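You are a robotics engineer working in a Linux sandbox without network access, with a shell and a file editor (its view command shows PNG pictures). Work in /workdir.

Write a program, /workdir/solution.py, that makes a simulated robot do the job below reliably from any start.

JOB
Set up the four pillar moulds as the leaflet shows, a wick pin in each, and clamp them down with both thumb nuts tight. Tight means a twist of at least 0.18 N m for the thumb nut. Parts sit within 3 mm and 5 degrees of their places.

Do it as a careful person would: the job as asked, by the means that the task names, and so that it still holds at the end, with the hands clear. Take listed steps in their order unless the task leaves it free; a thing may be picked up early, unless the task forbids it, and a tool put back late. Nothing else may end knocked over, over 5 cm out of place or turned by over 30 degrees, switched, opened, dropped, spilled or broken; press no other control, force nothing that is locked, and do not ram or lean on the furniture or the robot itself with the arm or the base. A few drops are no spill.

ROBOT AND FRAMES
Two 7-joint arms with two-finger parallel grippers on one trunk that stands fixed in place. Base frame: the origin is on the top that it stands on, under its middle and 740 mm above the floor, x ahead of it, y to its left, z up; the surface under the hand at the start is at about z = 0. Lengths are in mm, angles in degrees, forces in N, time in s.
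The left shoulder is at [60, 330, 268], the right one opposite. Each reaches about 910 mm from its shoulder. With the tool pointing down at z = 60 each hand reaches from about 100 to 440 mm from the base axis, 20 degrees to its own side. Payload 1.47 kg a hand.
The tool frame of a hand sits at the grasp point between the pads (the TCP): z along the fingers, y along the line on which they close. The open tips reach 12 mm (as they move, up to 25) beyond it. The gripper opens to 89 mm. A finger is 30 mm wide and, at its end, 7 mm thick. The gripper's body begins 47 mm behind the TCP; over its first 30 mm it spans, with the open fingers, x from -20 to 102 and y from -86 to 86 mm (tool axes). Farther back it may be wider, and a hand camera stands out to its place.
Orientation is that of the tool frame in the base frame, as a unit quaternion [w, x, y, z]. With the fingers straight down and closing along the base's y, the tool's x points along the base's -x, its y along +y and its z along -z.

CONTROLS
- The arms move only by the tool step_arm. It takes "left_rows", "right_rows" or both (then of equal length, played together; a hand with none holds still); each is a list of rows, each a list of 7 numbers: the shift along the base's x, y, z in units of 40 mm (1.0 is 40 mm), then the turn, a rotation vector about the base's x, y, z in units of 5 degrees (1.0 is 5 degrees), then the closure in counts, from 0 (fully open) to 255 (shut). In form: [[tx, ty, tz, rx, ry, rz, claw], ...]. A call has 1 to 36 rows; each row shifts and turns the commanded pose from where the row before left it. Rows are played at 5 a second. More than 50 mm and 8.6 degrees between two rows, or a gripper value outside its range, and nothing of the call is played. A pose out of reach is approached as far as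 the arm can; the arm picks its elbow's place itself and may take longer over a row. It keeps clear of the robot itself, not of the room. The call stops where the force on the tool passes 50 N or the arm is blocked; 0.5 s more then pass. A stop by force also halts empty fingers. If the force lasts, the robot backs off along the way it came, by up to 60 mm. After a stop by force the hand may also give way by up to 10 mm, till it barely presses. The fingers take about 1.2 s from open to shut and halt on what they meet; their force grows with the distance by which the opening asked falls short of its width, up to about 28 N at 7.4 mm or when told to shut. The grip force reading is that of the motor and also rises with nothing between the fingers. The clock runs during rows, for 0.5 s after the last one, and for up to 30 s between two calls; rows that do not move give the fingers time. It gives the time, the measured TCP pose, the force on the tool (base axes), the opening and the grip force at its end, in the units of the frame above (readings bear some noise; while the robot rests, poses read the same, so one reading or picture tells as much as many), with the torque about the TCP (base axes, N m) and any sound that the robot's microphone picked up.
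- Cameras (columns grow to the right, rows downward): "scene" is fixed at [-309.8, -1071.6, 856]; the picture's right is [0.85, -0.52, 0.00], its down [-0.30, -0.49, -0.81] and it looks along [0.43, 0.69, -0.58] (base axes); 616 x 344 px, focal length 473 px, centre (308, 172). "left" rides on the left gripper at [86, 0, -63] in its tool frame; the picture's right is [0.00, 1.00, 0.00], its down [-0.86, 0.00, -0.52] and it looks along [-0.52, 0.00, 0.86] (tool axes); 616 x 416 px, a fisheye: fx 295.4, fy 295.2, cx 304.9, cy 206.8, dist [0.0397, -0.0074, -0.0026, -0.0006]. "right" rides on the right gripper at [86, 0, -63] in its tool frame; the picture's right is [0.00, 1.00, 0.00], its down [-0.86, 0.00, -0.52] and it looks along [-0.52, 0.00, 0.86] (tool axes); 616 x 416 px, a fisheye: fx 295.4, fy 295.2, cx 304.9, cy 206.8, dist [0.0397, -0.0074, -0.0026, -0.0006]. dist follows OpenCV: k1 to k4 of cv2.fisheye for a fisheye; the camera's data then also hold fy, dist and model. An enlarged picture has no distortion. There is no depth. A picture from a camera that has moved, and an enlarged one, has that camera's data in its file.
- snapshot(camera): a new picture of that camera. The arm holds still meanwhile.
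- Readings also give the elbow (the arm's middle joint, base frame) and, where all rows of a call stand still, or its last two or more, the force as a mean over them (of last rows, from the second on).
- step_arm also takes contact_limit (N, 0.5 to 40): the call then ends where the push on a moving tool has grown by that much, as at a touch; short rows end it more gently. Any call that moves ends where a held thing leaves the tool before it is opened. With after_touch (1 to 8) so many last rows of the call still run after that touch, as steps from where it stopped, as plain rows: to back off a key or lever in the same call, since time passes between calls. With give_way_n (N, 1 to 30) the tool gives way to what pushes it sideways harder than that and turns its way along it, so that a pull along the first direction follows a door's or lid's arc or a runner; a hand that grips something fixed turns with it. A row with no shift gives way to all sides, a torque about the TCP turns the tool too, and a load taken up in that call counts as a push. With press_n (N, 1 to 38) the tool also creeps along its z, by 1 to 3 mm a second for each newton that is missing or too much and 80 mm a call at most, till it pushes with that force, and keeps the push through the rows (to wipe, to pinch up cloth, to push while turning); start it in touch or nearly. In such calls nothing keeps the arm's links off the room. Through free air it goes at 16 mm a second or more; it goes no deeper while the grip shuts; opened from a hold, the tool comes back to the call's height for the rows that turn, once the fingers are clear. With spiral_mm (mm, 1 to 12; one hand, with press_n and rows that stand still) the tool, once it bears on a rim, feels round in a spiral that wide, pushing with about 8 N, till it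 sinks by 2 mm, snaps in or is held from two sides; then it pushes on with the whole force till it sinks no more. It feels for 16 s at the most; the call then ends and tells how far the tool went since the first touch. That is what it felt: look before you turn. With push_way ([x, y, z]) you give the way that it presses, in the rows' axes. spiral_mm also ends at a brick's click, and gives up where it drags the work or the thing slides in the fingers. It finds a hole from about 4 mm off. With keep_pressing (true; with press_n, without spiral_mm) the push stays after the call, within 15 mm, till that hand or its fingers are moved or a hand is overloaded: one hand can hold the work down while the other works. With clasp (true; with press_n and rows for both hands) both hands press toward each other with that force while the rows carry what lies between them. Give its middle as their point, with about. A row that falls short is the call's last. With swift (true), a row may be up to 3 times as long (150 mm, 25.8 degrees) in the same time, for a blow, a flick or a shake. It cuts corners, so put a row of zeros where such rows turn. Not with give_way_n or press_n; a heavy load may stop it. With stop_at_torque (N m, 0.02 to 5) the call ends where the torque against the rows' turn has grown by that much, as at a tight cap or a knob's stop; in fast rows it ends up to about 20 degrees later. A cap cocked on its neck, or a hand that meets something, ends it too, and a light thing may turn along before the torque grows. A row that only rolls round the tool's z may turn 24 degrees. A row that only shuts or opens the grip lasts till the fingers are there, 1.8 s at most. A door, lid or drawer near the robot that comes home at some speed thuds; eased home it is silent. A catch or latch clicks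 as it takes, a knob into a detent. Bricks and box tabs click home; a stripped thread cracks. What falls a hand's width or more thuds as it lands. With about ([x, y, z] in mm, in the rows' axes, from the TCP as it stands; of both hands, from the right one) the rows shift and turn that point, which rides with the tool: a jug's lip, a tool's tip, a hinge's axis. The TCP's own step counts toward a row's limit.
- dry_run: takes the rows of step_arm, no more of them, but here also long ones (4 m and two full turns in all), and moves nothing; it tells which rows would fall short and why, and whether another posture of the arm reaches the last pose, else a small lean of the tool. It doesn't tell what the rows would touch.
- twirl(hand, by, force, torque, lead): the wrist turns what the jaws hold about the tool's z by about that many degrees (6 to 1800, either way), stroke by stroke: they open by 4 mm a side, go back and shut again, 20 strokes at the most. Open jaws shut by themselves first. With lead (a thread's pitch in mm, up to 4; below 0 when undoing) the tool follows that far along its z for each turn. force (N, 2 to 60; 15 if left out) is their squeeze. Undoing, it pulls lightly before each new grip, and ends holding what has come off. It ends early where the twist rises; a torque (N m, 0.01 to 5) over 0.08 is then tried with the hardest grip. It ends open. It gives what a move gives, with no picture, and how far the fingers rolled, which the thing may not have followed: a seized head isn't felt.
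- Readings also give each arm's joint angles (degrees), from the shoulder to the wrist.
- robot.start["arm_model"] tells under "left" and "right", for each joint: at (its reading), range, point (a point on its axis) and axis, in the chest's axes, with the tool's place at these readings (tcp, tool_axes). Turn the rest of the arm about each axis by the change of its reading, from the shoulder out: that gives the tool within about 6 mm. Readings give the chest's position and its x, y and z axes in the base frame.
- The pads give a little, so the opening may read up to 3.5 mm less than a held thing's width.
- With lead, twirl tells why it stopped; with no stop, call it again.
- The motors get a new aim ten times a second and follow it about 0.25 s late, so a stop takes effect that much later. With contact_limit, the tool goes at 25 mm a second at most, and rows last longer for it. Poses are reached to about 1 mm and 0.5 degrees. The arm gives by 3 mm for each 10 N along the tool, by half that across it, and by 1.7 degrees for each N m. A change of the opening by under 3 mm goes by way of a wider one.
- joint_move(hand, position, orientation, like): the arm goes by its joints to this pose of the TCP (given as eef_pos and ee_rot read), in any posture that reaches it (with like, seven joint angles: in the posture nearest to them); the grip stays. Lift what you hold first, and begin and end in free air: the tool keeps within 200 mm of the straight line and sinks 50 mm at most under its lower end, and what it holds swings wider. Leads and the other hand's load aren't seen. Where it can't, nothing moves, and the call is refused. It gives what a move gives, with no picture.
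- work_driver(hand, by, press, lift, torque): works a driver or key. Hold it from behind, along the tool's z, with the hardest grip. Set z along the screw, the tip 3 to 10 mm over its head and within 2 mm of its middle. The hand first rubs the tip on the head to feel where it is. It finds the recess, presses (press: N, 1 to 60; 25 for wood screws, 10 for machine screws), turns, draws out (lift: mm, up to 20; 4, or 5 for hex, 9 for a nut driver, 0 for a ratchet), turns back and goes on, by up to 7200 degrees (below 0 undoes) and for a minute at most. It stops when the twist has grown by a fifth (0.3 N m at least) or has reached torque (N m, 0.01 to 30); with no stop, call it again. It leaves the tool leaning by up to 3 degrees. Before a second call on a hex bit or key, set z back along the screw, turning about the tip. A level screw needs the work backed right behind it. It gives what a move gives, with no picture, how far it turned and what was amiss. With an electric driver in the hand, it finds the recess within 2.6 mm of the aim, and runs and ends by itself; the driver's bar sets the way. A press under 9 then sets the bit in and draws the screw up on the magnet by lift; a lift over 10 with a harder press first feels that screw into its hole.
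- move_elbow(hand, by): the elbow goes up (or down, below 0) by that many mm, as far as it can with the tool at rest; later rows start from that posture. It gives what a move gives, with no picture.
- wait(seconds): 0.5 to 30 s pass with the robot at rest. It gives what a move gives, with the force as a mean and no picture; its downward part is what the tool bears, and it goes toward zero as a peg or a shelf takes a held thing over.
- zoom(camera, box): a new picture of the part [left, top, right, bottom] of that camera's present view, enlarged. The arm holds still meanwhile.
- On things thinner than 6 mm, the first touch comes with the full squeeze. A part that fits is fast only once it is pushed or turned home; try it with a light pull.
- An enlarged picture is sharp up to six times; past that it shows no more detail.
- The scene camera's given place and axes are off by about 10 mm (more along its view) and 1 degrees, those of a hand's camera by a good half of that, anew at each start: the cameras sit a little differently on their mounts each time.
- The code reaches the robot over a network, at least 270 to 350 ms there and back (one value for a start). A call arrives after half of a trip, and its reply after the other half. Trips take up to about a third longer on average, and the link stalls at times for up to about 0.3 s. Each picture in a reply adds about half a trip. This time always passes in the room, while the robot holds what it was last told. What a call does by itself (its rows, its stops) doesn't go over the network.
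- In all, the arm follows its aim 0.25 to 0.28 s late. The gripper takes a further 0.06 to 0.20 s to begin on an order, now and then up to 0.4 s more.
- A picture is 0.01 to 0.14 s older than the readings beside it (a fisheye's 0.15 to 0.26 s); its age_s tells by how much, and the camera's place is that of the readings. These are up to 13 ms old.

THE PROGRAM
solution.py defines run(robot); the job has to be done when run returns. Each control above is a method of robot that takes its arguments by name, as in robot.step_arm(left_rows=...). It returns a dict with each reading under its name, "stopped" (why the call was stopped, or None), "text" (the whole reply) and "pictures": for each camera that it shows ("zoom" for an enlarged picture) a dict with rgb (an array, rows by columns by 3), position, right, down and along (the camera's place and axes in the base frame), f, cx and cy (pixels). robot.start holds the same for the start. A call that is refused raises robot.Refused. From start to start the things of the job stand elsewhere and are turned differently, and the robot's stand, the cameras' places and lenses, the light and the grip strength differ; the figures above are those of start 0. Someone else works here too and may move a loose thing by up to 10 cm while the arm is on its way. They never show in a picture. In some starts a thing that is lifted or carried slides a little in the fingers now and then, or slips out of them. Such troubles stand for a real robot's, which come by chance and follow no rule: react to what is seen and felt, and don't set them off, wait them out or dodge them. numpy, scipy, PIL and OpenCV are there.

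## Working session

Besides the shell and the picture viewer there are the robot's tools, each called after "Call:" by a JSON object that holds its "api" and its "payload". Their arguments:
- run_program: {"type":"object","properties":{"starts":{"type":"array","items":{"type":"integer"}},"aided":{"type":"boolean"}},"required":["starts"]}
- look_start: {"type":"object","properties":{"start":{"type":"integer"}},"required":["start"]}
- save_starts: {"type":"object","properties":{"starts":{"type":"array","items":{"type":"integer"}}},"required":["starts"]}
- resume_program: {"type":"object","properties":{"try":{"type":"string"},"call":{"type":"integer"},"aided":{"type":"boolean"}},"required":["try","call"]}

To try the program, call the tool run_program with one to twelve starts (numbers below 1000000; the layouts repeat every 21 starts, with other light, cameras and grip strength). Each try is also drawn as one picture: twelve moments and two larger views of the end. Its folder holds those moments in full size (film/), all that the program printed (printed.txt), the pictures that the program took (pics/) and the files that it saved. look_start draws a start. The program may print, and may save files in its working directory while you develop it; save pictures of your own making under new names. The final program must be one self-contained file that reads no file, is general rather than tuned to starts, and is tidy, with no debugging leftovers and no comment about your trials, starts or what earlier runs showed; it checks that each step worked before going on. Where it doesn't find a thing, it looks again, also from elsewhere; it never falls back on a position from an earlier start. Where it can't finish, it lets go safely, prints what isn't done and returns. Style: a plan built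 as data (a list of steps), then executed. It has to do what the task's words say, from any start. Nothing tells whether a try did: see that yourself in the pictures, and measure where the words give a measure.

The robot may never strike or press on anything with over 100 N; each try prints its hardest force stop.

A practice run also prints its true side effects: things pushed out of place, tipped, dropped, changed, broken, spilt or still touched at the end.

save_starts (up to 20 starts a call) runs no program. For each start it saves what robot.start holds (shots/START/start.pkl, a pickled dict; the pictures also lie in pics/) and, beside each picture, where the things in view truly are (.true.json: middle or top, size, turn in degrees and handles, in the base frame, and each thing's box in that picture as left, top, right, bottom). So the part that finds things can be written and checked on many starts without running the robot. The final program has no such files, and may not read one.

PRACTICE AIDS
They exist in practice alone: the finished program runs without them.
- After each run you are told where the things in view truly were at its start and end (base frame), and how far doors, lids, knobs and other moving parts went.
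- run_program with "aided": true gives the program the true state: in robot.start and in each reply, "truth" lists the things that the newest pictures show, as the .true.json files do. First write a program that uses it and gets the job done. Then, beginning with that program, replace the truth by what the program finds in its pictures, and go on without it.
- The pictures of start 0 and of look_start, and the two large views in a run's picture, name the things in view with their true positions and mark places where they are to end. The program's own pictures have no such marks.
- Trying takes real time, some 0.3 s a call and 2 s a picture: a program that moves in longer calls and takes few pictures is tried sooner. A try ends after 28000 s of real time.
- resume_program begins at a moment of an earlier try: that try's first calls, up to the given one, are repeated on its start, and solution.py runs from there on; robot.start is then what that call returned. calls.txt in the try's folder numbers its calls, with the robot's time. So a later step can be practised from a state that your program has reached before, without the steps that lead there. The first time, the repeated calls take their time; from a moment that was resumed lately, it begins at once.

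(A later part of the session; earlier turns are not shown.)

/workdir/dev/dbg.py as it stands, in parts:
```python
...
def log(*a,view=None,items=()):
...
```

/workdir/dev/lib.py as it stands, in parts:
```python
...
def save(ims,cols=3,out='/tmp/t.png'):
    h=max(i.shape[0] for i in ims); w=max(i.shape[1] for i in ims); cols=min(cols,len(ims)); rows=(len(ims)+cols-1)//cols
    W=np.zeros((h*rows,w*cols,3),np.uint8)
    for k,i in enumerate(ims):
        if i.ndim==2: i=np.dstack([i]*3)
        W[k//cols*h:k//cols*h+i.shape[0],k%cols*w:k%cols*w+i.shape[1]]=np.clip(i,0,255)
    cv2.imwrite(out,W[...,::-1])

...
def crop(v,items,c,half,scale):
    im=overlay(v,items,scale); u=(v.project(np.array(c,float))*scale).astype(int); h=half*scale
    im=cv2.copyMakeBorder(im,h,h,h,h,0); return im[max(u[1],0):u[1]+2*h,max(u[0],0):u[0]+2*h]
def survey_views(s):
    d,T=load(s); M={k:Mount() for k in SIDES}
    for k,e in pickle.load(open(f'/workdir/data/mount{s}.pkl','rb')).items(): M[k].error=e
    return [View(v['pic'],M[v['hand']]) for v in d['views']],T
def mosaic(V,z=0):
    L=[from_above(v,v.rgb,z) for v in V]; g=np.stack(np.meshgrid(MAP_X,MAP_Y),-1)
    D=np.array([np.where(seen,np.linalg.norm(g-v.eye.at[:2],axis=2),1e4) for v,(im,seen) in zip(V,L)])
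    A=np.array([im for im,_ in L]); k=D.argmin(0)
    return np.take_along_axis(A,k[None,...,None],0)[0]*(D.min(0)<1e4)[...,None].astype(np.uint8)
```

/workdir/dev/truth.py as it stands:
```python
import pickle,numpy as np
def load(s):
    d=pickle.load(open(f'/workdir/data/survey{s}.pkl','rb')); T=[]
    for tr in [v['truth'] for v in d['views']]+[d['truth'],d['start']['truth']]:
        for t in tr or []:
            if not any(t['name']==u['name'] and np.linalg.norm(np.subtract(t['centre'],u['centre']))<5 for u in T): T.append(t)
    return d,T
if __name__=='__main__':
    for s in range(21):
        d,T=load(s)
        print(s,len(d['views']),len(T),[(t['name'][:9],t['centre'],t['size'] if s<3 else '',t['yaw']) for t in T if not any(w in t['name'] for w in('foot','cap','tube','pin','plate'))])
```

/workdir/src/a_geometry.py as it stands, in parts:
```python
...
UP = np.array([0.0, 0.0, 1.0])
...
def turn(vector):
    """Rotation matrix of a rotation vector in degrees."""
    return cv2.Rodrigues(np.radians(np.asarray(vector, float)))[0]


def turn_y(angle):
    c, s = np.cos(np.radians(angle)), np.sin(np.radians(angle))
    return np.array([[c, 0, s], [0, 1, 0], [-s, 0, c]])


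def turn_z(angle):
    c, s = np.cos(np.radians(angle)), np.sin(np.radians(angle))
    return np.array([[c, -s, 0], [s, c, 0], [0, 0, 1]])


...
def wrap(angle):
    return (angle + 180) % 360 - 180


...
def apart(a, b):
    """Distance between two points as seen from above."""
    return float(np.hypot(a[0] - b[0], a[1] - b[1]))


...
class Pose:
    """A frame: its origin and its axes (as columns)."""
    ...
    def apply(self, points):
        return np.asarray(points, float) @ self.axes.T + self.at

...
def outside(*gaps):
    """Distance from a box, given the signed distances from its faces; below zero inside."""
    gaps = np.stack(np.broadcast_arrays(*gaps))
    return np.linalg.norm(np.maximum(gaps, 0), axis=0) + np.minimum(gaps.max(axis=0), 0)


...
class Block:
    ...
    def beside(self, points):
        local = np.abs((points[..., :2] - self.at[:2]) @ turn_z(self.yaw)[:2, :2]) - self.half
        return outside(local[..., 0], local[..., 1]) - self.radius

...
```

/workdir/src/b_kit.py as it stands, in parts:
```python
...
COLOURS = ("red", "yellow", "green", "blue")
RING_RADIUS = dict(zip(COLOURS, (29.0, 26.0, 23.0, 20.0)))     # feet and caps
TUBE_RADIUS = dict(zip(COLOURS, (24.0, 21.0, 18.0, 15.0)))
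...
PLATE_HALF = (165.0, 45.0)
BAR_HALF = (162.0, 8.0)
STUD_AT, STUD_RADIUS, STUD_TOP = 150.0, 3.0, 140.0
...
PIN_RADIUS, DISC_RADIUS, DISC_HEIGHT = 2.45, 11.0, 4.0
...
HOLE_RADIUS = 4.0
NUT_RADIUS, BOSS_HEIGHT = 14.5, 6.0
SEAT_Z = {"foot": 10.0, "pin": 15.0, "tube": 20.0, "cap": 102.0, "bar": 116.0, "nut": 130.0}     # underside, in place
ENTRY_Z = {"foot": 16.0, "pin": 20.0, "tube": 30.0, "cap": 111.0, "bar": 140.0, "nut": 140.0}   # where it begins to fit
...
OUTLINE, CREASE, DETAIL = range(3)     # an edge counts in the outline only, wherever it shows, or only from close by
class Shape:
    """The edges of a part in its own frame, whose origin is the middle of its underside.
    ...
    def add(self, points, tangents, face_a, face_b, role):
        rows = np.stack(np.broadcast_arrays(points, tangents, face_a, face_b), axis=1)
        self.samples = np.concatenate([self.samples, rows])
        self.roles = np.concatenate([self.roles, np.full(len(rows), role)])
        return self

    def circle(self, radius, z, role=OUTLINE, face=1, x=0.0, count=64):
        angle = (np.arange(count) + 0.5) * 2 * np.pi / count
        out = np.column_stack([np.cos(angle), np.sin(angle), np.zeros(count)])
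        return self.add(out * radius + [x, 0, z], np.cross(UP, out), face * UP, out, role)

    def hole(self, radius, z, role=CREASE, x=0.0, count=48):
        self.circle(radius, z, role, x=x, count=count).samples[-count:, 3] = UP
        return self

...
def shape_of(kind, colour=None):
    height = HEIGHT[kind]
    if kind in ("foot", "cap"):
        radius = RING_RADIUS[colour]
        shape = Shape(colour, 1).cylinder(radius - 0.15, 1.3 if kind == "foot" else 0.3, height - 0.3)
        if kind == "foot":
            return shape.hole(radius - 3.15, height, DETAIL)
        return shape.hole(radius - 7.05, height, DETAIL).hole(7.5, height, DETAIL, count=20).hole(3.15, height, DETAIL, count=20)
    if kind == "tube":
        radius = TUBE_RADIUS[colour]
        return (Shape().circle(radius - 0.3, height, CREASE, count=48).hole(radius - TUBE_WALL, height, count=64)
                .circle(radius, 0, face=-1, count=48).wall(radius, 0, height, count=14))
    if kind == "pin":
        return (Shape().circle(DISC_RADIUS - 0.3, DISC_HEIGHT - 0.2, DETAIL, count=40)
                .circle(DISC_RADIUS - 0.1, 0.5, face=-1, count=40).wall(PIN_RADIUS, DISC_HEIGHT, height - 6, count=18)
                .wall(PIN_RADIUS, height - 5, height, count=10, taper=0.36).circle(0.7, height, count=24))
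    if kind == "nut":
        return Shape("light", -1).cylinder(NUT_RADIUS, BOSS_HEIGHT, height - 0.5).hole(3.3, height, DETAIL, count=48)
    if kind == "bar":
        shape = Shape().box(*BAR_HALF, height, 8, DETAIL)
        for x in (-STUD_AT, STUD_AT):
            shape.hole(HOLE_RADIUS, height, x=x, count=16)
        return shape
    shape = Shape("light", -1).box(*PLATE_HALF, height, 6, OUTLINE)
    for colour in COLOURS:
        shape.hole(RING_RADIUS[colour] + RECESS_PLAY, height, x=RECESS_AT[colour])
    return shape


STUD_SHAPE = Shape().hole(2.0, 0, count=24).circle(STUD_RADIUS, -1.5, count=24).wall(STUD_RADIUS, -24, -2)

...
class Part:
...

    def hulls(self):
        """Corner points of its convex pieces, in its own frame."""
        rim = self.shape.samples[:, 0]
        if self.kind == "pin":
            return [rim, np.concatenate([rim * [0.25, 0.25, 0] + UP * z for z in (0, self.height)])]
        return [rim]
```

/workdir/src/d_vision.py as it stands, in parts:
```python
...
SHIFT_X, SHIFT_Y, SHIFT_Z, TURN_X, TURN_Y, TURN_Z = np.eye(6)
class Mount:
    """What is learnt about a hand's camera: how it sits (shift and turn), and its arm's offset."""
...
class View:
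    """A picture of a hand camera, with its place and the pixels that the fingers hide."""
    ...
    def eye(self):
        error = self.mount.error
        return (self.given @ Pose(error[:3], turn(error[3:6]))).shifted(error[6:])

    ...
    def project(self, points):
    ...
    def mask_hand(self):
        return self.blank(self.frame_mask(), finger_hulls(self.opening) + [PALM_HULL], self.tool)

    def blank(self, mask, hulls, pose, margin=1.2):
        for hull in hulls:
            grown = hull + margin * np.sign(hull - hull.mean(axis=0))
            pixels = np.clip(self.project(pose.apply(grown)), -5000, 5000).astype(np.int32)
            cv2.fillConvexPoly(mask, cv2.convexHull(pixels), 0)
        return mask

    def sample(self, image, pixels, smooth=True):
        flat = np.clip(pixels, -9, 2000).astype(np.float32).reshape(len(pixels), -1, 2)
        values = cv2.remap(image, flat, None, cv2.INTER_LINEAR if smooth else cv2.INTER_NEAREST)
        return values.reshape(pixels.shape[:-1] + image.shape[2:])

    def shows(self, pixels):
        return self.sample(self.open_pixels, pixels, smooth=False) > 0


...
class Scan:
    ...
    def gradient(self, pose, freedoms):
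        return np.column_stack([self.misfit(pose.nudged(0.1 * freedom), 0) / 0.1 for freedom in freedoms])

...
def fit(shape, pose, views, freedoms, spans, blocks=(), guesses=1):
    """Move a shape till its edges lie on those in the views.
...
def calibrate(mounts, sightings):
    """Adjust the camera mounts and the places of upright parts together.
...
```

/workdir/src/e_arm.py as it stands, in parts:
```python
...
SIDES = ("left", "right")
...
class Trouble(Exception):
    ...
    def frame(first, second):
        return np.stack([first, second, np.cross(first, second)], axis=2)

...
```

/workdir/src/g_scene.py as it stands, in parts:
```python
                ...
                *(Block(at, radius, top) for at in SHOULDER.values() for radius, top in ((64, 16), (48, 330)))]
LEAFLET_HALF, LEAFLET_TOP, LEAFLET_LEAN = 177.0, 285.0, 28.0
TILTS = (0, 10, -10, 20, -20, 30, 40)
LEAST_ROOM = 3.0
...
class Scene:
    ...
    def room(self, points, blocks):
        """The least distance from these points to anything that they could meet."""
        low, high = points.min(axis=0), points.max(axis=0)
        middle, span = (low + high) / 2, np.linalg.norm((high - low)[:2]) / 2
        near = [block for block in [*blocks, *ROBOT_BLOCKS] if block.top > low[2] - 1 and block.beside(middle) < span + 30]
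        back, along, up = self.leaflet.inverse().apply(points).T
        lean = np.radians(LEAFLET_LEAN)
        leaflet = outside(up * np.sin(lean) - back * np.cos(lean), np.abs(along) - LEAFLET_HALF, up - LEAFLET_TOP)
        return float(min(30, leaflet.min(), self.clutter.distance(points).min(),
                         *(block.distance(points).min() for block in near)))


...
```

View /tmp/t.png

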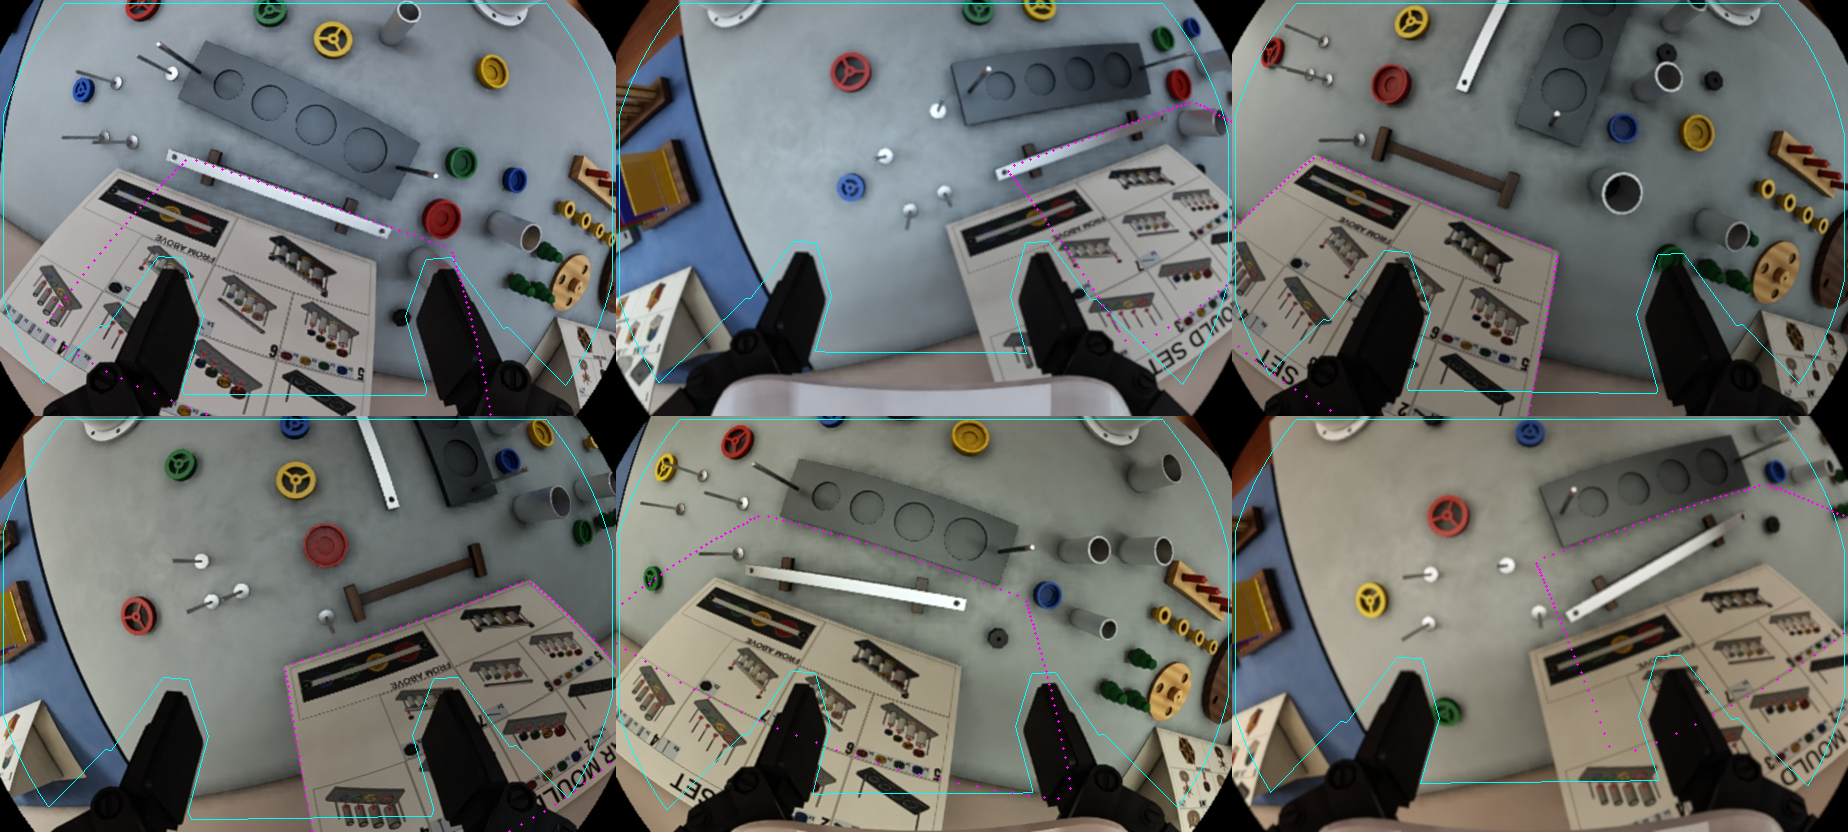

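```bash
cd /workdir; cat > src/f_survey.py <<'E'
# ------------------------------------------------------------ finding things

HUES = {"red": (2, 12), "yellow": (48, 13), "green": (135, 30), "blue": (224, 14)}     # middle and half width
CELL = 2.0
MAP_X, MAP_Y = np.arange(-120, 781, CELL), np.arange(-720, 721, CELL)
MAP = np.stack(np.broadcast_arrays(MAP_X[None], MAP_Y[:, None], 0.0), -1)
SIGHT = 420.0        # how far to the side a camera still sees well
SURE = 0.55          # the quality of a fit that can be believed


def from_above(view, image, z, stride=1):
    """A view's image drawn onto the level z of the map, and where it is seen well."""
    grid = MAP[::stride, ::stride] + UP * z
    near = np.hypot(*(grid - view.eye.at).T[:2]).T < SIGHT
    pixels = np.full((*near.shape, 2), -9.0)
    pixels[near] = view.project(grid[near])
    return view.sample(image, pixels), view.shows(pixels)


def grey_shares(view):
    """Each pixel's shares of red, green and blue, with the colour cast of the light taken out."""
    rgb = np.float32(view.rgb) + 3
    shares = rgb / rgb.mean(axis=2, keepdims=True)
    greyish = (np.ptp(shares, axis=2) < 0.35) & (rgb[..., 1] > 70)
    return shares / np.median(shares[greyish], axis=0) if greyish.any() else shares


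def tint(view, colour):
    """How clearly each pixel has this colour, from 0 to 1."""
    hue, saturation, _ = cv2.split(cv2.cvtColor(grey_shares(view), cv2.COLOR_RGB2HSV))
    middle, width = HUES[colour]
    return np.clip((saturation - 0.15) / 0.2, 0, 1) * np.clip((width - np.abs(wrap(hue - middle))) / 6 + 1, 0, 1)


def edge_field(views, z, channel):
    """The edges that the views agree on at level z, as complex numbers.

    Their angle is that of the gradient; for the grey channel it is doubled, so that the sign drops out.
    """
    total, count = 0, 0.7
    for view in views:
        value, seen = from_above(view, tint(view, channel) if channel in HUES else np.float32(view.rgb).mean(axis=2), z)
        slope = cv2.Sobel(value, -1, 1, 0) + 1j * cv2.Sobel(value, -1, 0, 1)
        size = np.abs(slope) + 1e-6
        edge = slope / (size + (1.2 if channel in HUES else cv2.blur(value, (9, 9)) / 4 + 10))
        seen = ndimage.binary_erosion(seen)
        total = total + seen * (edge * slope / size if channel == "grey" else edge)
        count = count + seen
    return total / count


def match(edges, shape, half, yaw, blur):
    """How well a circle (half = radius) or a rectangle (half = two half sides) fits at each cell."""
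    reach = int((np.linalg.norm(half) + 3 * blur) / CELL) + 2
    local = np.stack(np.meshgrid(*[np.arange(-reach, reach + 1) * CELL] * 2), -1) @ turn_z(yaw)[:2, :2]
    gap = np.linalg.norm(local, axis=2) - half[0] if len(half) == 1 else outside(*(np.abs(local) - half).T).T
    normal = np.gradient(gap, axis=1) + 1j * np.gradient(gap, axis=0)
    normal = normal / (np.abs(normal) + 1e-6)
    weight = np.exp(-0.5 * (gap / blur) ** 2)
    kernel = (normal ** 2 if shape.channel == "grey" else -shape.sign * normal) * weight / weight.sum()
    return sum(cv2.filter2D(np.float32(take(edges)), -1, np.float32(take(kernel)), borderType=cv2.BORDER_CONSTANT)
               for take in (np.real, np.imag))


def best_places(edges, shape, half, count, blur=1.6, yaws=(0,)):
    """The poses on the table at which an outline fits best."""
    score, best_yaw = np.full(edges.shape, -1, np.float32), np.zeros(edges.shape)
    for yaw in yaws:
        fitness = match(edges, shape, np.array(half), yaw, blur)
        best_yaw[fitness > score] = yaw
        score = np.maximum(score, fitness)
    keep_off = np.maximum(np.array(half * 2) * 1.3 if len(half) == 1 else np.array(half) * 0.15, 14) / CELL
    places = []
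    for _ in range(count):
        row, column = np.unravel_index(np.argmax(score), score.shape)
        places.append(Pose(MAP[row, column], turn_z(best_yaw[row, column])))
        cv2.ellipse(score, ((int(column), int(row)), tuple(2 * keep_off), best_yaw[row, column]), -1, -1)
    return places


def nearest_views(views, pose, count=5):
    """The views that show a place best."""
    at = pose.at[None] + UP * 10
    showing = [view for view in views if view.shows(view.project(at))[0] and apart(view.eye.at, pose.at) < SIGHT]
    return sorted(showing, key=lambda view: np.linalg.norm(view.eye.at - pose.at) / view.focal[0])[:count]


def ways(pose, *names):
    """Freedoms for a fit: shifts along a pose's own axes (x, y, z) and turns about them (X, Y, Z)."""
    return [np.roll([*pose.axes[:, "xyz".index(name.lower())], 0, 0, 0], 3 * name.isupper()) for name in names]


def guesses(part, views, free):
    """Poses that a part may stand in, on the cells that are `free`, with the freedoms and spans to try them by."""
    shape, flat = part.shape, [SHIFT_X, SHIFT_Y]
    if part.kind == "plate":
        places = best_places(edge_field(views, 14, "light") * free, shape, PLATE_HALF, 2, 3, range(0, 180, 3))
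        return [(place @ Pose(0 * UP, turn_z(flip)), ways(place, *"xyZ"), [14, 5, 2]) for place in places for flip in (0, 180)]
    if part.kind == "bar":
        places = best_places(edge_field(views, 22, "grey") * free, shape, BAR_HALF, 3, 2.5, range(0, 180, 2))
        return [(place @ Pose(UP * (rest + 7), turn([roll, 0, 0])) @ Pose(-7 * UP), ways(place, *"xyZzY"), [12, 5, 1.5, 0, 0])
                for place in places for rest in (0, 7, 14) for roll in (0, 90)]
    level, radius, count = {"tube": (90, part.radius - 1.3, 4), "pin": (3, DISC_RADIUS, 24),
                            "nut": (14, NUT_RADIUS, 10)}.get(part.kind, (14, part.radius, 3))
    places = best_places(edge_field(views, level, shape.channel) * free, shape, (radius,), count)
    return [(place, flat, [6, 6]) for place in places]


def locate(parts, views, others=(), free=True):
    """Find these parts in the views, clear of the `others`; returns those that were not found."""
    blocks = [block for other in others for block in other.blocks()]
    free = free & np.all([block.beside(MAP) > 2 for block in blocks] + [np.ones(MAP.shape[:2], bool)], axis=0)
    fits = []
    for name, part in {str(part): part for part in parts}.items():
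        for pose, freedoms, spans in guesses(part, views, free):
            fits.append((name, fit(part.shape, pose, nearest_views(views, pose), freedoms, spans, blocks)))
    missing, taken = list(parts), list(others)
    for name, found in sorted(fits, key=lambda item: -item[1].quality):
        part = next((part for part in missing if str(part) == name), None)
        if part and found.quality > SURE and not any(other.overlaps(found.pose) for other in taken):
            part.pose, part.quality = found.pose, found.quality
            missing.remove(part)
            taken.append(part)
    return missing


def learn_mounts(mounts, views, rings, passes):
    """Calibrate the cameras on coloured parts; each pass has a span to search and the least quality that counts."""
    for span, least in passes:
        sightings = []
        for part in rings:
            fits = [fit(part.shape, part.pose, [view], [SHIFT_X, SHIFT_Y], [span, span])
                    for view in nearest_views(views, part.pose, len(views))]
            sightings.append((part, [found.scans[0] for found in fits if found.quality > least
                                     and found.scans[0].share > 0.8 and found.scans[0].scale < 1.9]))
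        calibrate(mounts, [(part, scans) for part, scans in sightings if len(scans) > 1])
    for view in views:
        view.open_pixels = view.mask_hand()


def rough_rings(views):
    """Places of the feet and caps, as far as they show before the cameras are calibrated."""
    return [Part("cap", colour, place) for colour in COLOURS
            for place in best_places(edge_field(views, 12, colour), shape_of("cap", colour), (RING_RADIUS[colour],), 2, 4)]


def find_leaflet(views, parts):
    """The pose of the middle of the leaflet's lower edge."""
    free = (MAP[..., 0] > 250) & np.all([block.beside(MAP) > 14 for part in parts for block in part.blocks()], axis=0)
    places = best_places(edge_field(views, 0, "grey") * free, LEAFLET_SHAPE, (0.1, LEAFLET_HALF), 12, 2, range(-40, 41, 2))
    fits = [fit(LEAFLET_SHAPE, place, nearest_views(views, place, 6), ways(place, *"xyZ"), [4, 30, 1]) for place in places]
    return max(fits, key=lambda found: found.quality - 3e-4 * abs(found.pose.at[1]))


def bare_table(view):
    """The pixels that show nothing but table: its colour, and no edge."""
    level = cv2.GaussianBlur(np.log(np.float32(view.rgb) + 25), (0, 0), 1.0)
    slope = np.hypot(cv2.Sobel(level, -1, 1, 0), cv2.Sobel(level, -1, 0, 1)).max(axis=2)
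    colourful = np.ptp(cv2.blur(grey_shares(view), (3, 3)), axis=2) > 0.3
    smooth = cv2.morphologyEx(view.open_pixels * ((slope < 0.16) & ~colourful), cv2.MORPH_OPEN, np.ones((3, 3)))
    _, labels, stats, _ = cv2.connectedComponentsWithStats(smooth, connectivity=4)
    return np.uint8(smooth & (stats[:, cv2.CC_STAT_AREA] > 6000)[labels])


class Clutter:
    """The room that other things may take up: all that no camera has seen past onto the bare table."""

    STRIDE, LEVELS = 2, np.arange(0, 301, 12.0)

    def __init__(self, views, parts, leaflet):
        clear = []
        for view in views:
            unknown = view.blank(1 - bare_table(view), [LEAFLET_SHAPE.samples[:, 0]], leaflet, 4)
            for part in parts:
                view.blank(unknown, part.hulls(), part.pose, 5)
            clear.append(1 - unknown)
        solid = True
        self.layers = []
        for z in self.LEVELS:
            passed, seen = np.sum([(lambda image, shown: (image * shown, shown))(*from_above(view, image, z, self.STRIDE))
                                   for view, image in zip(views, clear)], axis=0, dtype=int)
            solid = solid & (passed < np.clip(seen / 3, 1, 2))
            self.layers.append(solid)
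E
python3 - <<'E'
s=open('/workdir/src/b_kit.py').read()
s=s.replace('''STUD_SHAPE =''','''def leaflet_shape():
    up, front, side = turn_y(LEAFLET_LEAN) @ UP, turn_y(LEAFLET_LEAN) @ [-1, 0, 0], np.array([0.0, 1, 0])
    shape, share = Shape(), np.linspace(0, 1, 30)[:, None]
    for end in (-1, 1):
        shape.add(end * LEAFLET_HALF * side + share * LEAFLET_LENGTH * up, up, front, end * side, CREASE)
        shape.add((2 * share - 1) * LEAFLET_HALF * side + (end > 0) * LEAFLET_LENGTH * up, side, front, end * up, CREASE)
    return shape


LEAFLET_SHAPE = leaflet_shape()
STUD_SHAPE =''')
s=s.replace('''SEAT_Z =''','''LEAFLET_HALF, LEAFLET_LENGTH, LEAFLET_LEAN = 210.0, 297.0, 28.3
SEAT_Z =''',1)
s=s.replace('''    def hulls(self):
        """Corner points of its convex pieces, in its own frame."""
        rim = self.shape.samples[:, 0]
''','''    def overlaps(self, pose):
        """Whether something else at this pose would stand where this part does."""
        return min(block.beside(pose.at) for block in self.blocks()) < 6

    def hulls(self):
        """Corner points of its convex pieces, in its own frame."""
        rim = self.shape.samples[:, 0]
        if self.kind == "plate":
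            stud = STUD_SHAPE.samples[:, 0] * [1, 1, 0]
            return [rim] + [np.concatenate([stud + [x, 0, z] for z in (0, STUD_TOP)]) for x in (-STUD_AT, STUD_AT)]
''')
s=s.replace('''            return [rim, np.concatenate([rim * [0.25, 0.25, 0] + UP * z for z in (0, self.height)])]''','''            disc = rim[rim[:, 2] < 10]
            return [disc, np.concatenate([disc * [0.25, 0.25, 0] + UP * z for z in (0, self.height)])]''')
s=s.replace('''            shape.hole(HOLE_RADIUS, height, x=x, count=16)
''','''            shape.hole(HOLE_RADIUS, height, x=x, count=16).hole(HOLE_RADIUS, 0, x=x, count=16, face=-1)
''')
s=s.replace('''    def hole(self, radius, z, role=CREASE, x=0.0, count=48):
        self.circle(radius, z, role, x=x, count=count).samples[-count:, 3] = UP''','''    def hole(self, radius, z, role=CREASE, face=1, x=0.0, count=48):
        self.circle(radius, z, role, face, x, count).samples[-count:, 3] = face * UP''')
open('/workdir/src/b_kit.py','w').write(s)
s=open('/workdir/src/g_scene.py').read()
s=s.replace("LEAFLET_HALF, LEAFLET_TOP, LEAFLET_LEAN = 177.0, 285.0, 28.0\n","").replace("up - LEAFLET_TOP","up - LEAFLET_LENGTH * np.cos(lean)")
open('/workdir/src/g_scene.py','w').write(s)
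E
cat > dev/fs.py <<'E'
from lib import *
def truth_err(p,T):
    TUB=dict(zip(COLOURS,('widest ','wide ','slim ','slimmest ')))
    L=[t for t in T if t['name'].endswith(p.kind) and (not p.colour or t['name'].startswith(TUB[p.colour] if p.kind=='tube' else p.colour))]
    return min([apart(p.pose.at,t['centre']) for t in L],default=-1)
for s in map(int,sys.argv[1:]):
  d,T=load(s); t0=time.time()
  M={k:Mount() for k in SIDES}
  V=[View(v['pic'],M[v['hand']]) for v in d['views']]
  learn_mounts(list(M.values()),V,rough_rings(V),((16,.3),(6,.5)))
  rings=[Part(k,c) for k in('foot','cap') for c in COLOURS]
  miss=locate(rings,V); known=[p for p in rings if p.pose]
  learn_mounts(list(M.values()),V,known,((3,.6),(2,.7)))
  pickle.dump({k:m.error for k,m in M.items()},open(f'/workdir/data/mount{s}.pkl','wb'))
  for G in([Part('plate')],[Part('tube',c) for c in COLOURS],[Part('bar')],[Part('pin') for c in COLOURS],[Part('nut'),Part('nut')]):
    miss+=locate(G,V,known); known+=[p for p in G if p.pose]
  L=find_leaflet(V,known)
  pickle.dump(([(p.kind,p.colour,p.pose.at,p.pose.axes) for p in known],(L.pose.at,L.pose.axes)),open(f'/workdir/data/parts{s}.pkl','wb'))
  b=[p for p in known if p.kind=='bar']
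  print(s,'miss',[str(p) for p in miss],'bad',[(str(p),round(truth_err(p,T))) for p in known if truth_err(p,T)>2.5],'low',[(str(p),round(p.quality,2)) for p in known if p.quality<.7],'leaf',L.pose.at[:2].round(),round(L.pose.yaw),round(L.quality,2),'bar',[(round(p.pose.apply(7*UP)[2]),round(p.pose.lean)) for p in b],int(time.time()-t0),flush=True)
E
cd dev; python3 fs.py $(seq 0 10) & python3 fs.py $(seq 11 20); wait
```

```text
0 miss [] bad [] low [] leaf [ 497. -173.] 0 0.84 bar [(20, 0)] 46
11 miss [] bad [] low [('yellow foot', 0.68), ('green foot', 0.63), ('green tube', 0.69)] leaf [510. -32.] 0 0.77 bar [(7, 0)] 48
1 miss [] bad [('yellow foot', 248), ('yellow cap', 245)] low [('yellow foot', 0.63)] leaf [550.  72.] 0 0.85 bar [(18, 90)] 40
12 miss [] bad [] low [] leaf [550.  75.] 0 0.84 bar [(18, 90)] 45
2 miss [] bad [] low [('red foot', 0.62)] leaf [458.   4.] 1 0.49 bar [(7, 90)] 42
13 miss [] bad [('yellow foot', 3)] low [] leaf [504. 143.] 1 0.82 bar [(20, 0)] 42
3 miss [] bad [('green foot', 781), ('green cap', 783)] low [('yellow foot', 0.68), ('green foot', 0.62)] leaf [548.  24.] 0 0.85 bar [(20, 90)] 41
14 miss [] bad [('yellow foot', 119), ('yellow cap', 116)] low [] leaf [497. 125.] 1 0.81 bar [(21, 0)] 38
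4 miss [] bad [('yellow foot', 666), ('yellow cap', 667)] low [('yellow foot', 0.64), ('red tube', 0.66), ('yellow tube', 0.66)] leaf [499.  26.] 0 0.83 bar [(13, 3)] 37
15 miss [] bad [('yellow foot', 408), ('yellow cap', 409)] low [] leaf [549.  75.] 0 0.87 bar [(17, 90)] 39
5 miss [] bad [('yellow foot', 741), ('green foot', 168), ('yellow cap', 740), ('green cap', 167)] low [('yellow foot', 0.59), ('green foot', 0.64), ('red tube', 0.68), ('yellow tube', 0.64), ('green tube', 0.67)] leaf [503. 139.] 2 0.83 bar [(25, 90)] 39
16 miss [] bad [] low [] leaf [552.  85.] 1 0.85 bar [(21, 0)] 36
17 miss [] bad [] low [('yellow foot', 0.66)] leaf [553.  73.] 0 0.86 bar [(21, 0)] 41
6 miss [] bad [('yellow foot', 3), ('green foot', 784), ('green cap', 783)] low [('yellow foot', 0.62), ('green foot', 0.69)] leaf [549. 114.] 1 0.87 bar [(19, 90)] 44
18 miss [] bad [('yellow foot', 271), ('yellow cap', 271)] low [('yellow foot', 0.57)] leaf [549.  73.] 0 0.82 bar [(15, 90)] 41
7 miss [] bad [] low [('yellow foot', 0.67)] leaf [555.  73.] -1 0.79 bar [(20, 0)] 44
8 miss [] bad [('yellow foot', 440), ('yellow cap', 440)] low [] leaf [558.   2.] -1 0.89 bar [(6, 0)] 37
19 miss ['yellow foot'] bad [] low [('red foot', 0.69), ('red tube', 0.63), ('yellow tube', 0.63)] leaf [545. -10.] -1 0.84 bar [(16, 3)] 42
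9 miss [] bad [('yellow foot', 320), ('green foot', 739), ('yellow cap', 319), ('green cap', 739)] low [('yellow foot', 0.61), ('green foot', 0.56)] leaf [498.  76.] 0 0.77 bar [(21, 0)] 39
20 miss [] bad [('yellow foot', 751), ('yellow cap', 754)] low [('yellow foot', 0.68)] leaf [ 548. -124.] 0 0.88 bar [(20, 0)] 42
10 miss [] bad [] low [('yellow foot', 0.69), ('red tube', 0.6), ('yellow tube', 0.68)] leaf [549. -23.] 0 0.81 bar [(6, 0)] 37
```

```bash
cd /workdir; cat > /tmp/a.py <<'E'
import sys; sys.path.insert(0,'/workdir/dev')
from lib import *
ims=[]
for s,c in ((9,'yellow'),(9,'green'),(19,'yellow')):
    V,T=survey_views(s)
    for k in('foot','cap'):
      t=[t for t in T if t['name'].startswith(c) and t['name'].endswith(k)][0]; p=Pose([*t['centre'][:2],0]); sh=shape_of(k,c)
      if k=='cap' and s==19: continue
      W=nearest_views(V,p); f=fit(sh,p,W,[SHIFT_X,SHIFT_Y],[3,3])
      ims+=[crop(v,[(sh,f.pose)],p.at+10*UP,32,3) for v in W]+[np.zeros((9,9,3))]*(5-len(W))
      print(s,c,k,f.quality,[round(fit(sh,f.pose,[v],[SHIFT_X,SHIFT_Y],[0,0]).quality,2) for v in W])
save(ims,10)
E
python3 /tmp/a.py
```

```text
9 yellow foot 0.6228571428571429 [0.54, 0.53, 0.54, 0.66, 0.64]
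9 yellow cap 0.7367645158641264 [0.42, 0.86, 0.81, 0.9, 1.0]
9 green foot 0.9714285714285714 [0.96]
9 green cap 1.0 [1.0, 1.0, 1.0, 1.0, 1.0]
19 yellow foot 0.6208955223880597 [0.81, 0.61, 0.71, 0.64, 0.52]
```

View /tmp/t.png

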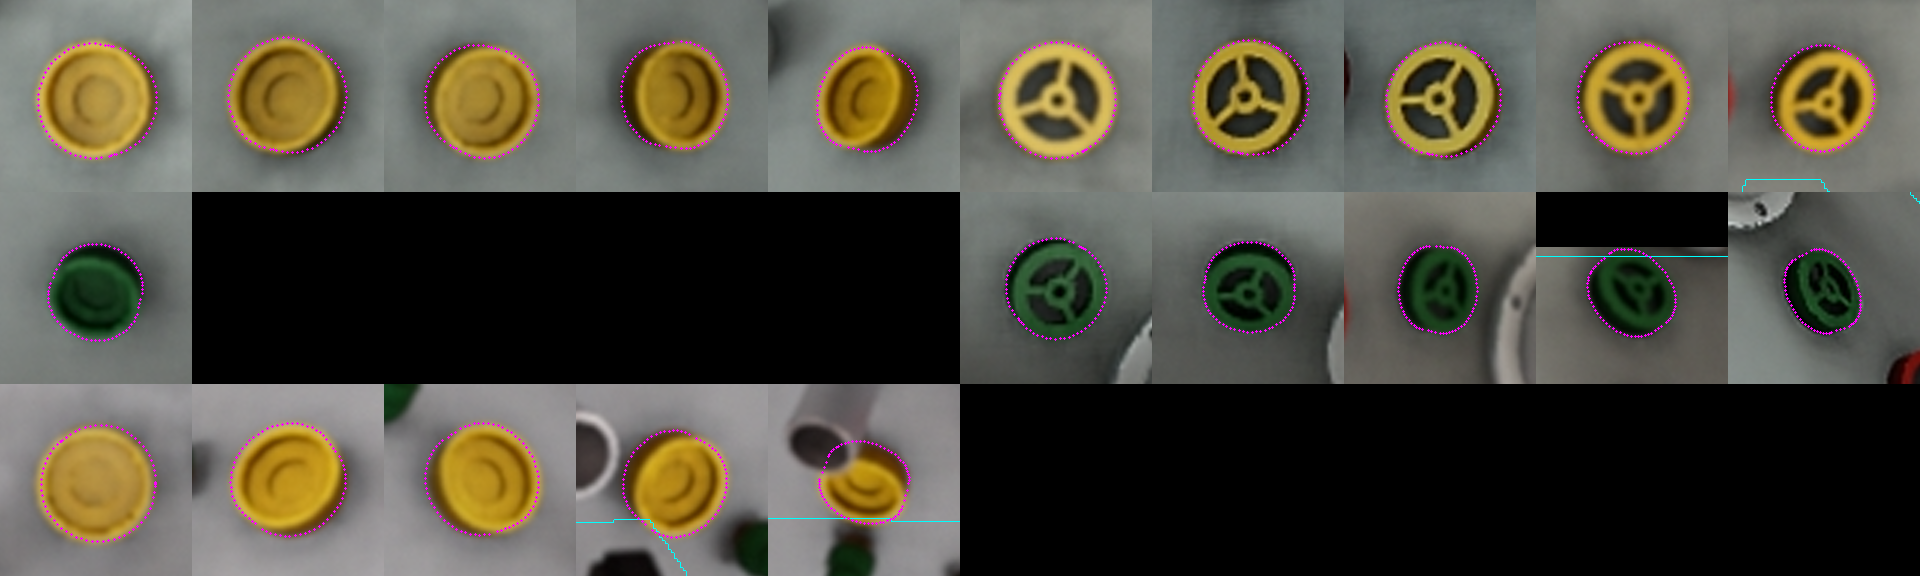

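```bash
cd /workdir; python3 - <<'E'
s=open('/workdir/src/f_survey.py').read()
s=s.replace('''def guesses(part''','''def has_spokes(views, place, colour):
    """Whether the ring at a place is a cap: its three spokes make the brightness swing round it."""
    angle = np.radians(np.arange(0, 360, 5))
    circle = place.at + np.column_stack([np.cos(angle), np.sin(angle), 0 * angle]) * (RING_RADIUS[colour] + 0.5) / 2 + UP * 14
    swings = []
    for view in nearest_views(views, place, 3):
        level = np.log(view.sample(view.rgb, view.project(circle)) + 15.0)
        swings.append(np.abs(np.exp(3j * np.outer([1, 2], angle)) @ level).sum(axis=0).max() / len(angle))
    return np.median(swings or [0])


def guesses(part''')
open('/workdir/src/f_survey.py','w').write(s)
E
cat > /tmp/a.py <<'E'
import sys; sys.path.insert(0,'/workdir/dev')
from lib import *
R={}
for s in range(21):
    V,T=survey_views(s)
    P,_=pickle.load(open(f'/workdir/data/parts{s}.pkl','rb'))
    for k,c,at,ax in P:
      if k in('foot','cap'):
        t=[t for t in T if apart(t['centre'],at)<5]
        R.setdefault((c,t[0]['name'].split()[-1] if t else 'cap'),[]).append(has_spokes(V,Pose(at),c))
for k in sorted(R): print(k,np.sort(np.array(R[k])*1000).astype(int))
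E
python3 /tmp/a.py
```

```text
('blue', 'cap') [216 219 257 271 275 279 279 281 286 294 299 301 304 309 334 356 379 390 401 430 494]
('blue', 'foot') [18 18 27 28 29 29 32 32 33 34 37 42 42 44 45 50 61 63 78 80 80]
('green', 'cap') [230 235 237 248 251 252 254 258 259 263 263 266 269 272 290 297 297 299 314 335 363]
('green', 'foot') [14 18 19 22 22 23 24 25 27 28 29 29 30 31 33 36 38 38 42 42 49]
('red', 'cap') [147 148 166 169 173 177 192 210 213 216 219 225 226 234 237 253 258 258 267 278 291]
('red', 'foot') [ 6  7  8  8  8  8  9 10 10 10 11 12 12 12 12 12 15 17 17 17 20]
('yellow', 'cap') [217 285 313 329 331 332 347 348 358 360 366 377 378 384 412 418 422 424 428 443 444]
('yellow', 'foot') [ 7 13 14 16 16 16 19 20 21 21 21 22 24 25 28 29 31 32 32 36]
```

```bash
cd /workdir; python3 - <<'E'
s=open('/workdir/src/f_survey.py').read()
s=s.replace("return np.median(swings or [0])","return np.median(swings or [0]) > 0.11")
s=s.replace('''    return [(place, flat, [6, 6]) for place in places]''','''    return [(place, flat, [6, 6]) for place in places
            if part.kind not in RINGS or has_spokes(views, place, part.colour) == (part.kind == "cap")]''')
s=s.replace('''[Part("cap", colour, place) for colour''','''[Part("cap" if has_spokes(views, place, colour) else "foot", colour, place) for colour''')
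s=s.replace("found.quality > SURE and","found.quality > SURE - 0.1 * (part.kind in RINGS) and")
s=s[:s.index("        solid = True\n")]+'''        solid, layers = True, []
        for z in self.LEVELS:
            drawn = [from_above(view, image, z, self.STRIDE) for view, image in zip(views, clear)]
            passed, seen = sum(np.int8(image) * shown for image, shown in drawn), sum(np.int8(shown) for _, shown in drawn)
            solid = solid & (passed < np.clip(seen / 3, 1, 2))
            layers.append(solid if z else ndimage.binary_opening(solid, np.ones((3, 3))))
            solid = layers[-1]
        self.top = np.sum(layers, axis=0) * 12.0
'''
open('/workdir/src/f_survey.py','w').write(s)
s=open('/workdir/src/b_kit.py').read()
s=s.replace('RING_RADIUS = dict(zip(COLOURS, (29.0, 26.0, 23.0, 20.0)))     # feet and caps','RINGS = ("foot", "cap")\nRING_RADIUS = dict(zip(COLOURS, (29.0, 26.0, 23.0, 20.0)))').replace('in ("foot", "cap"):','in RINGS:')
open('/workdir/src/b_kit.py','w').write(s)
E
cd dev; python3 fs.py $(seq 0 10) | cut -c1-170 & python3 fs.py $(seq 11 20)| cut -c1-170; wait
cat >> lib.py <<'E'
def survey_parts(s):
    P,L=pickle.load(open(f'/workdir/data/parts{s}.pkl','rb')); return [Part(k,c,Pose(a,x)) for k,c,a,x in P],Pose(*L)
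E
cat > /tmp/a.py <<'E'
import sys; sys.path.insert(0,'/workdir/dev')
from lib import *
ims=[]
for s in map(int,sys.argv[1:]):
    V,T=survey_views(s); P,L=survey_parts(s); t0=time.time(); C=Clutter(V,P,L); print(time.time()-t0)
    m=mosaic(V); h=cv2.resize(C.top,m.shape[1::-1],interpolation=cv2.INTER_NEAREST)
    col=cv2.applyColorMap(np.uint8(h/312*255),cv2.COLORMAP_JET)[...,::-1]
    ims.append(np.where(h[...,None]>0,.35*m+.65*col,m))
save(ims,4)
E
python3 /tmp/a.py 1 6 8 9
```

```text
11 miss [] bad [] low [('green tube', 0.69)] leaf [510. -32.] 0 0.76 bar [(7, 0)] 40
12 miss [] bad [] low [] leaf [550.  75.] 0 0.84 bar [(18, 90)] 38
13 miss [] bad [('yellow foot', 3)] low [] leaf [504. 143.] 1 0.81 bar [(20, 0)] 50
14 miss ['yellow foot'] bad [('pin', 484)] low [] leaf [497. 125.] 1 0.78 bar [(21, 0)] 39
15 miss [] bad [] low [] leaf [550.  75.] 0 0.86 bar [(18, 90)] 43
16 miss [] bad [] low [] leaf [552.  85.] 1 0.83 bar [(21, 0)] 43
17 miss [] bad [] low [] leaf [553.  73.] 0 0.86 bar [(21, 0)] 44
18 miss [] bad [] low [] leaf [549.  73.] 0 0.83 bar [(16, 90)] 46
19 miss [] bad [] low [('yellow foot', 0.63), ('red tube', 0.63), ('yellow tube', 0.62)] leaf [545. -10.] -1 0.84 bar [(16, 3)] 42
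20 miss [] bad [] low [] leaf [ 548. -124.] 0 0.85 bar [(20, 0)] 42
0 miss [] bad [] low [] leaf [ 497. -173.] 0 0.84 bar [(20, 0)] 38
1 miss [] bad [] low [] leaf [550.  72.] 0 0.84 bar [(18, 1)] 38
2 miss [] bad [] low [] leaf [458.   5.] 1 0.5 bar [(7, 90)] 37
3 miss ['green cap'] bad [] low [] leaf [549.  24.] 0 0.84 bar [(19, 0)] 49
4 miss [] bad [] low [('yellow foot', 0.7), ('red tube', 0.68)] leaf [499.  26.] 0 0.82 bar [(16, 90)] 40
5 miss [] bad [] low [('yellow foot', 0.67), ('yellow tube', 0.7)] leaf [503. 138.] 2 0.8 bar [(24, 90)] 43
6 miss [] bad [('yellow foot', 3)] low [('yellow foot', 0.69)] leaf [550. 114.] 1 0.87 bar [(20, 0)] 43
7 miss [] bad [] low [] leaf [555.  73.] -1 0.8 bar [(20, 0)] 44
8 miss [] bad [] low [] leaf [558.   2.] -1 0.88 bar [(6, 0)] 47
9 miss [] bad [] low [('blue tube', 0.7)] leaf [498.  76.] 0 0.72 bar [(22, 0)] 42
10 miss [] bad [] low [('red tube', 0.6), ('yellow tube', 0.68)] leaf [549. -23.] 0 0.81 bar [(6, 0)] 38
3.7305057048797607
3.095517635345459
3.5135042667388916
3.475990056991577
```

View /tmp/t.png

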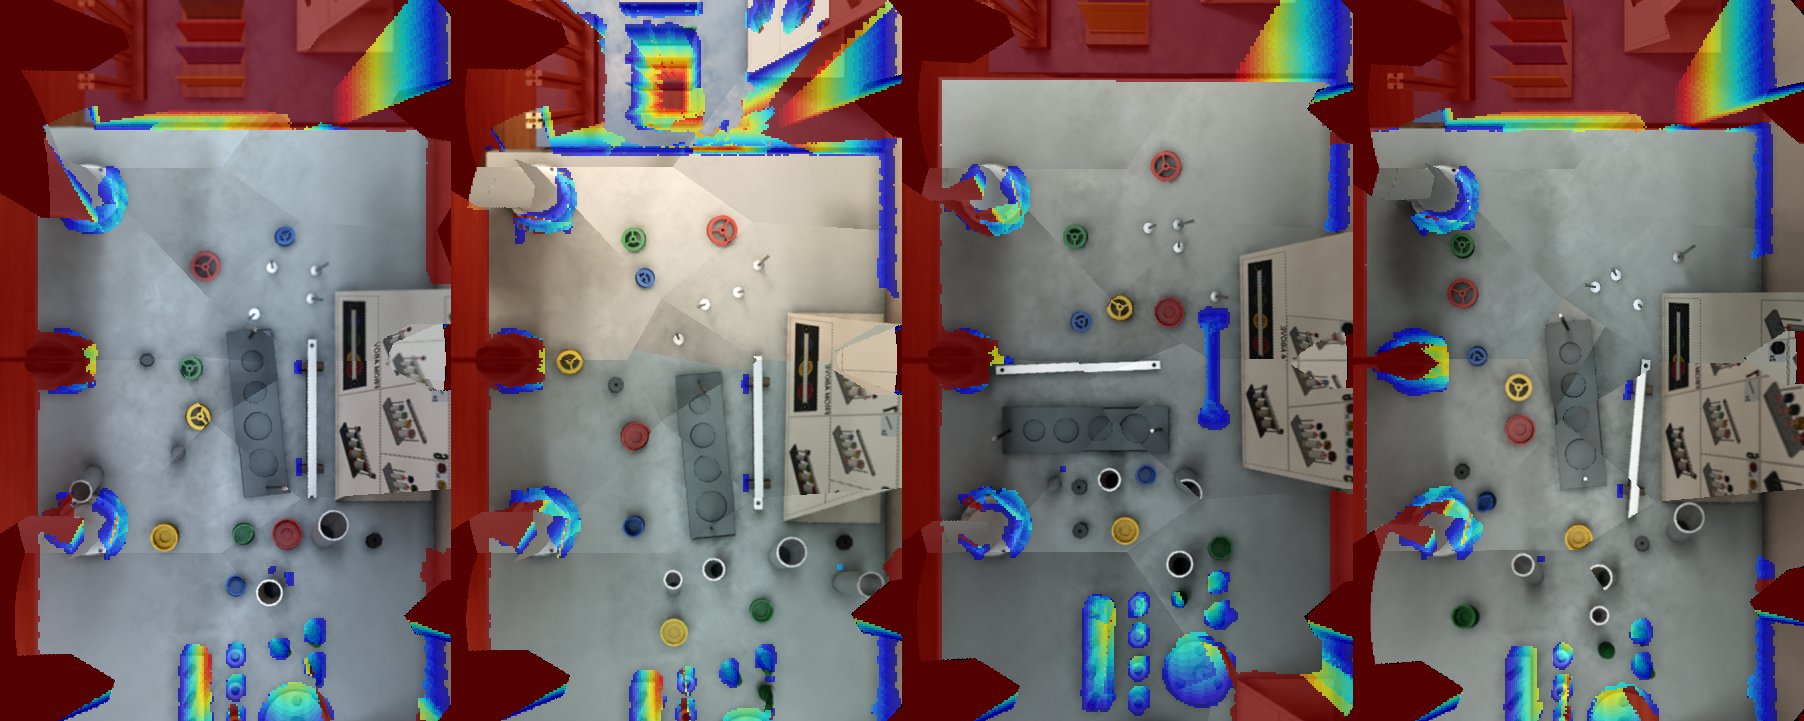

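```bash
cd /workdir
head -12 runs/017_start1/calls.txt; tail -3 runs/017_start1/calls.txt; ls runs/017_start1 | grep -v -E "^(o|v)[0-9]"; du -sh runs; df -h /workdir | tail -1; grep -c dry_run runs/017_start1/calls.txt
```

```text
1 0.9 s step_arm
2 2.1 s step_arm
3 6.2 s joint_move
4 8.4 s dry_run
5 12.1 s step_arm
6 12.4 s snapshot
7 14.0 s step_arm
8 15.0 s step_arm
9 16.1 s step_arm
10 17.1 s step_arm
11 18.9 s step_arm
12 21.1 s step_arm
394 674.1 s step_arm
395 676.0 s step_arm
396 677.8 s step_arm
calls.txt
film
film.png
log.txt
pics
printed.txt
solution.py
1002M	runs
/dev/vda        252G  2.7G   79G   4% /
39
```

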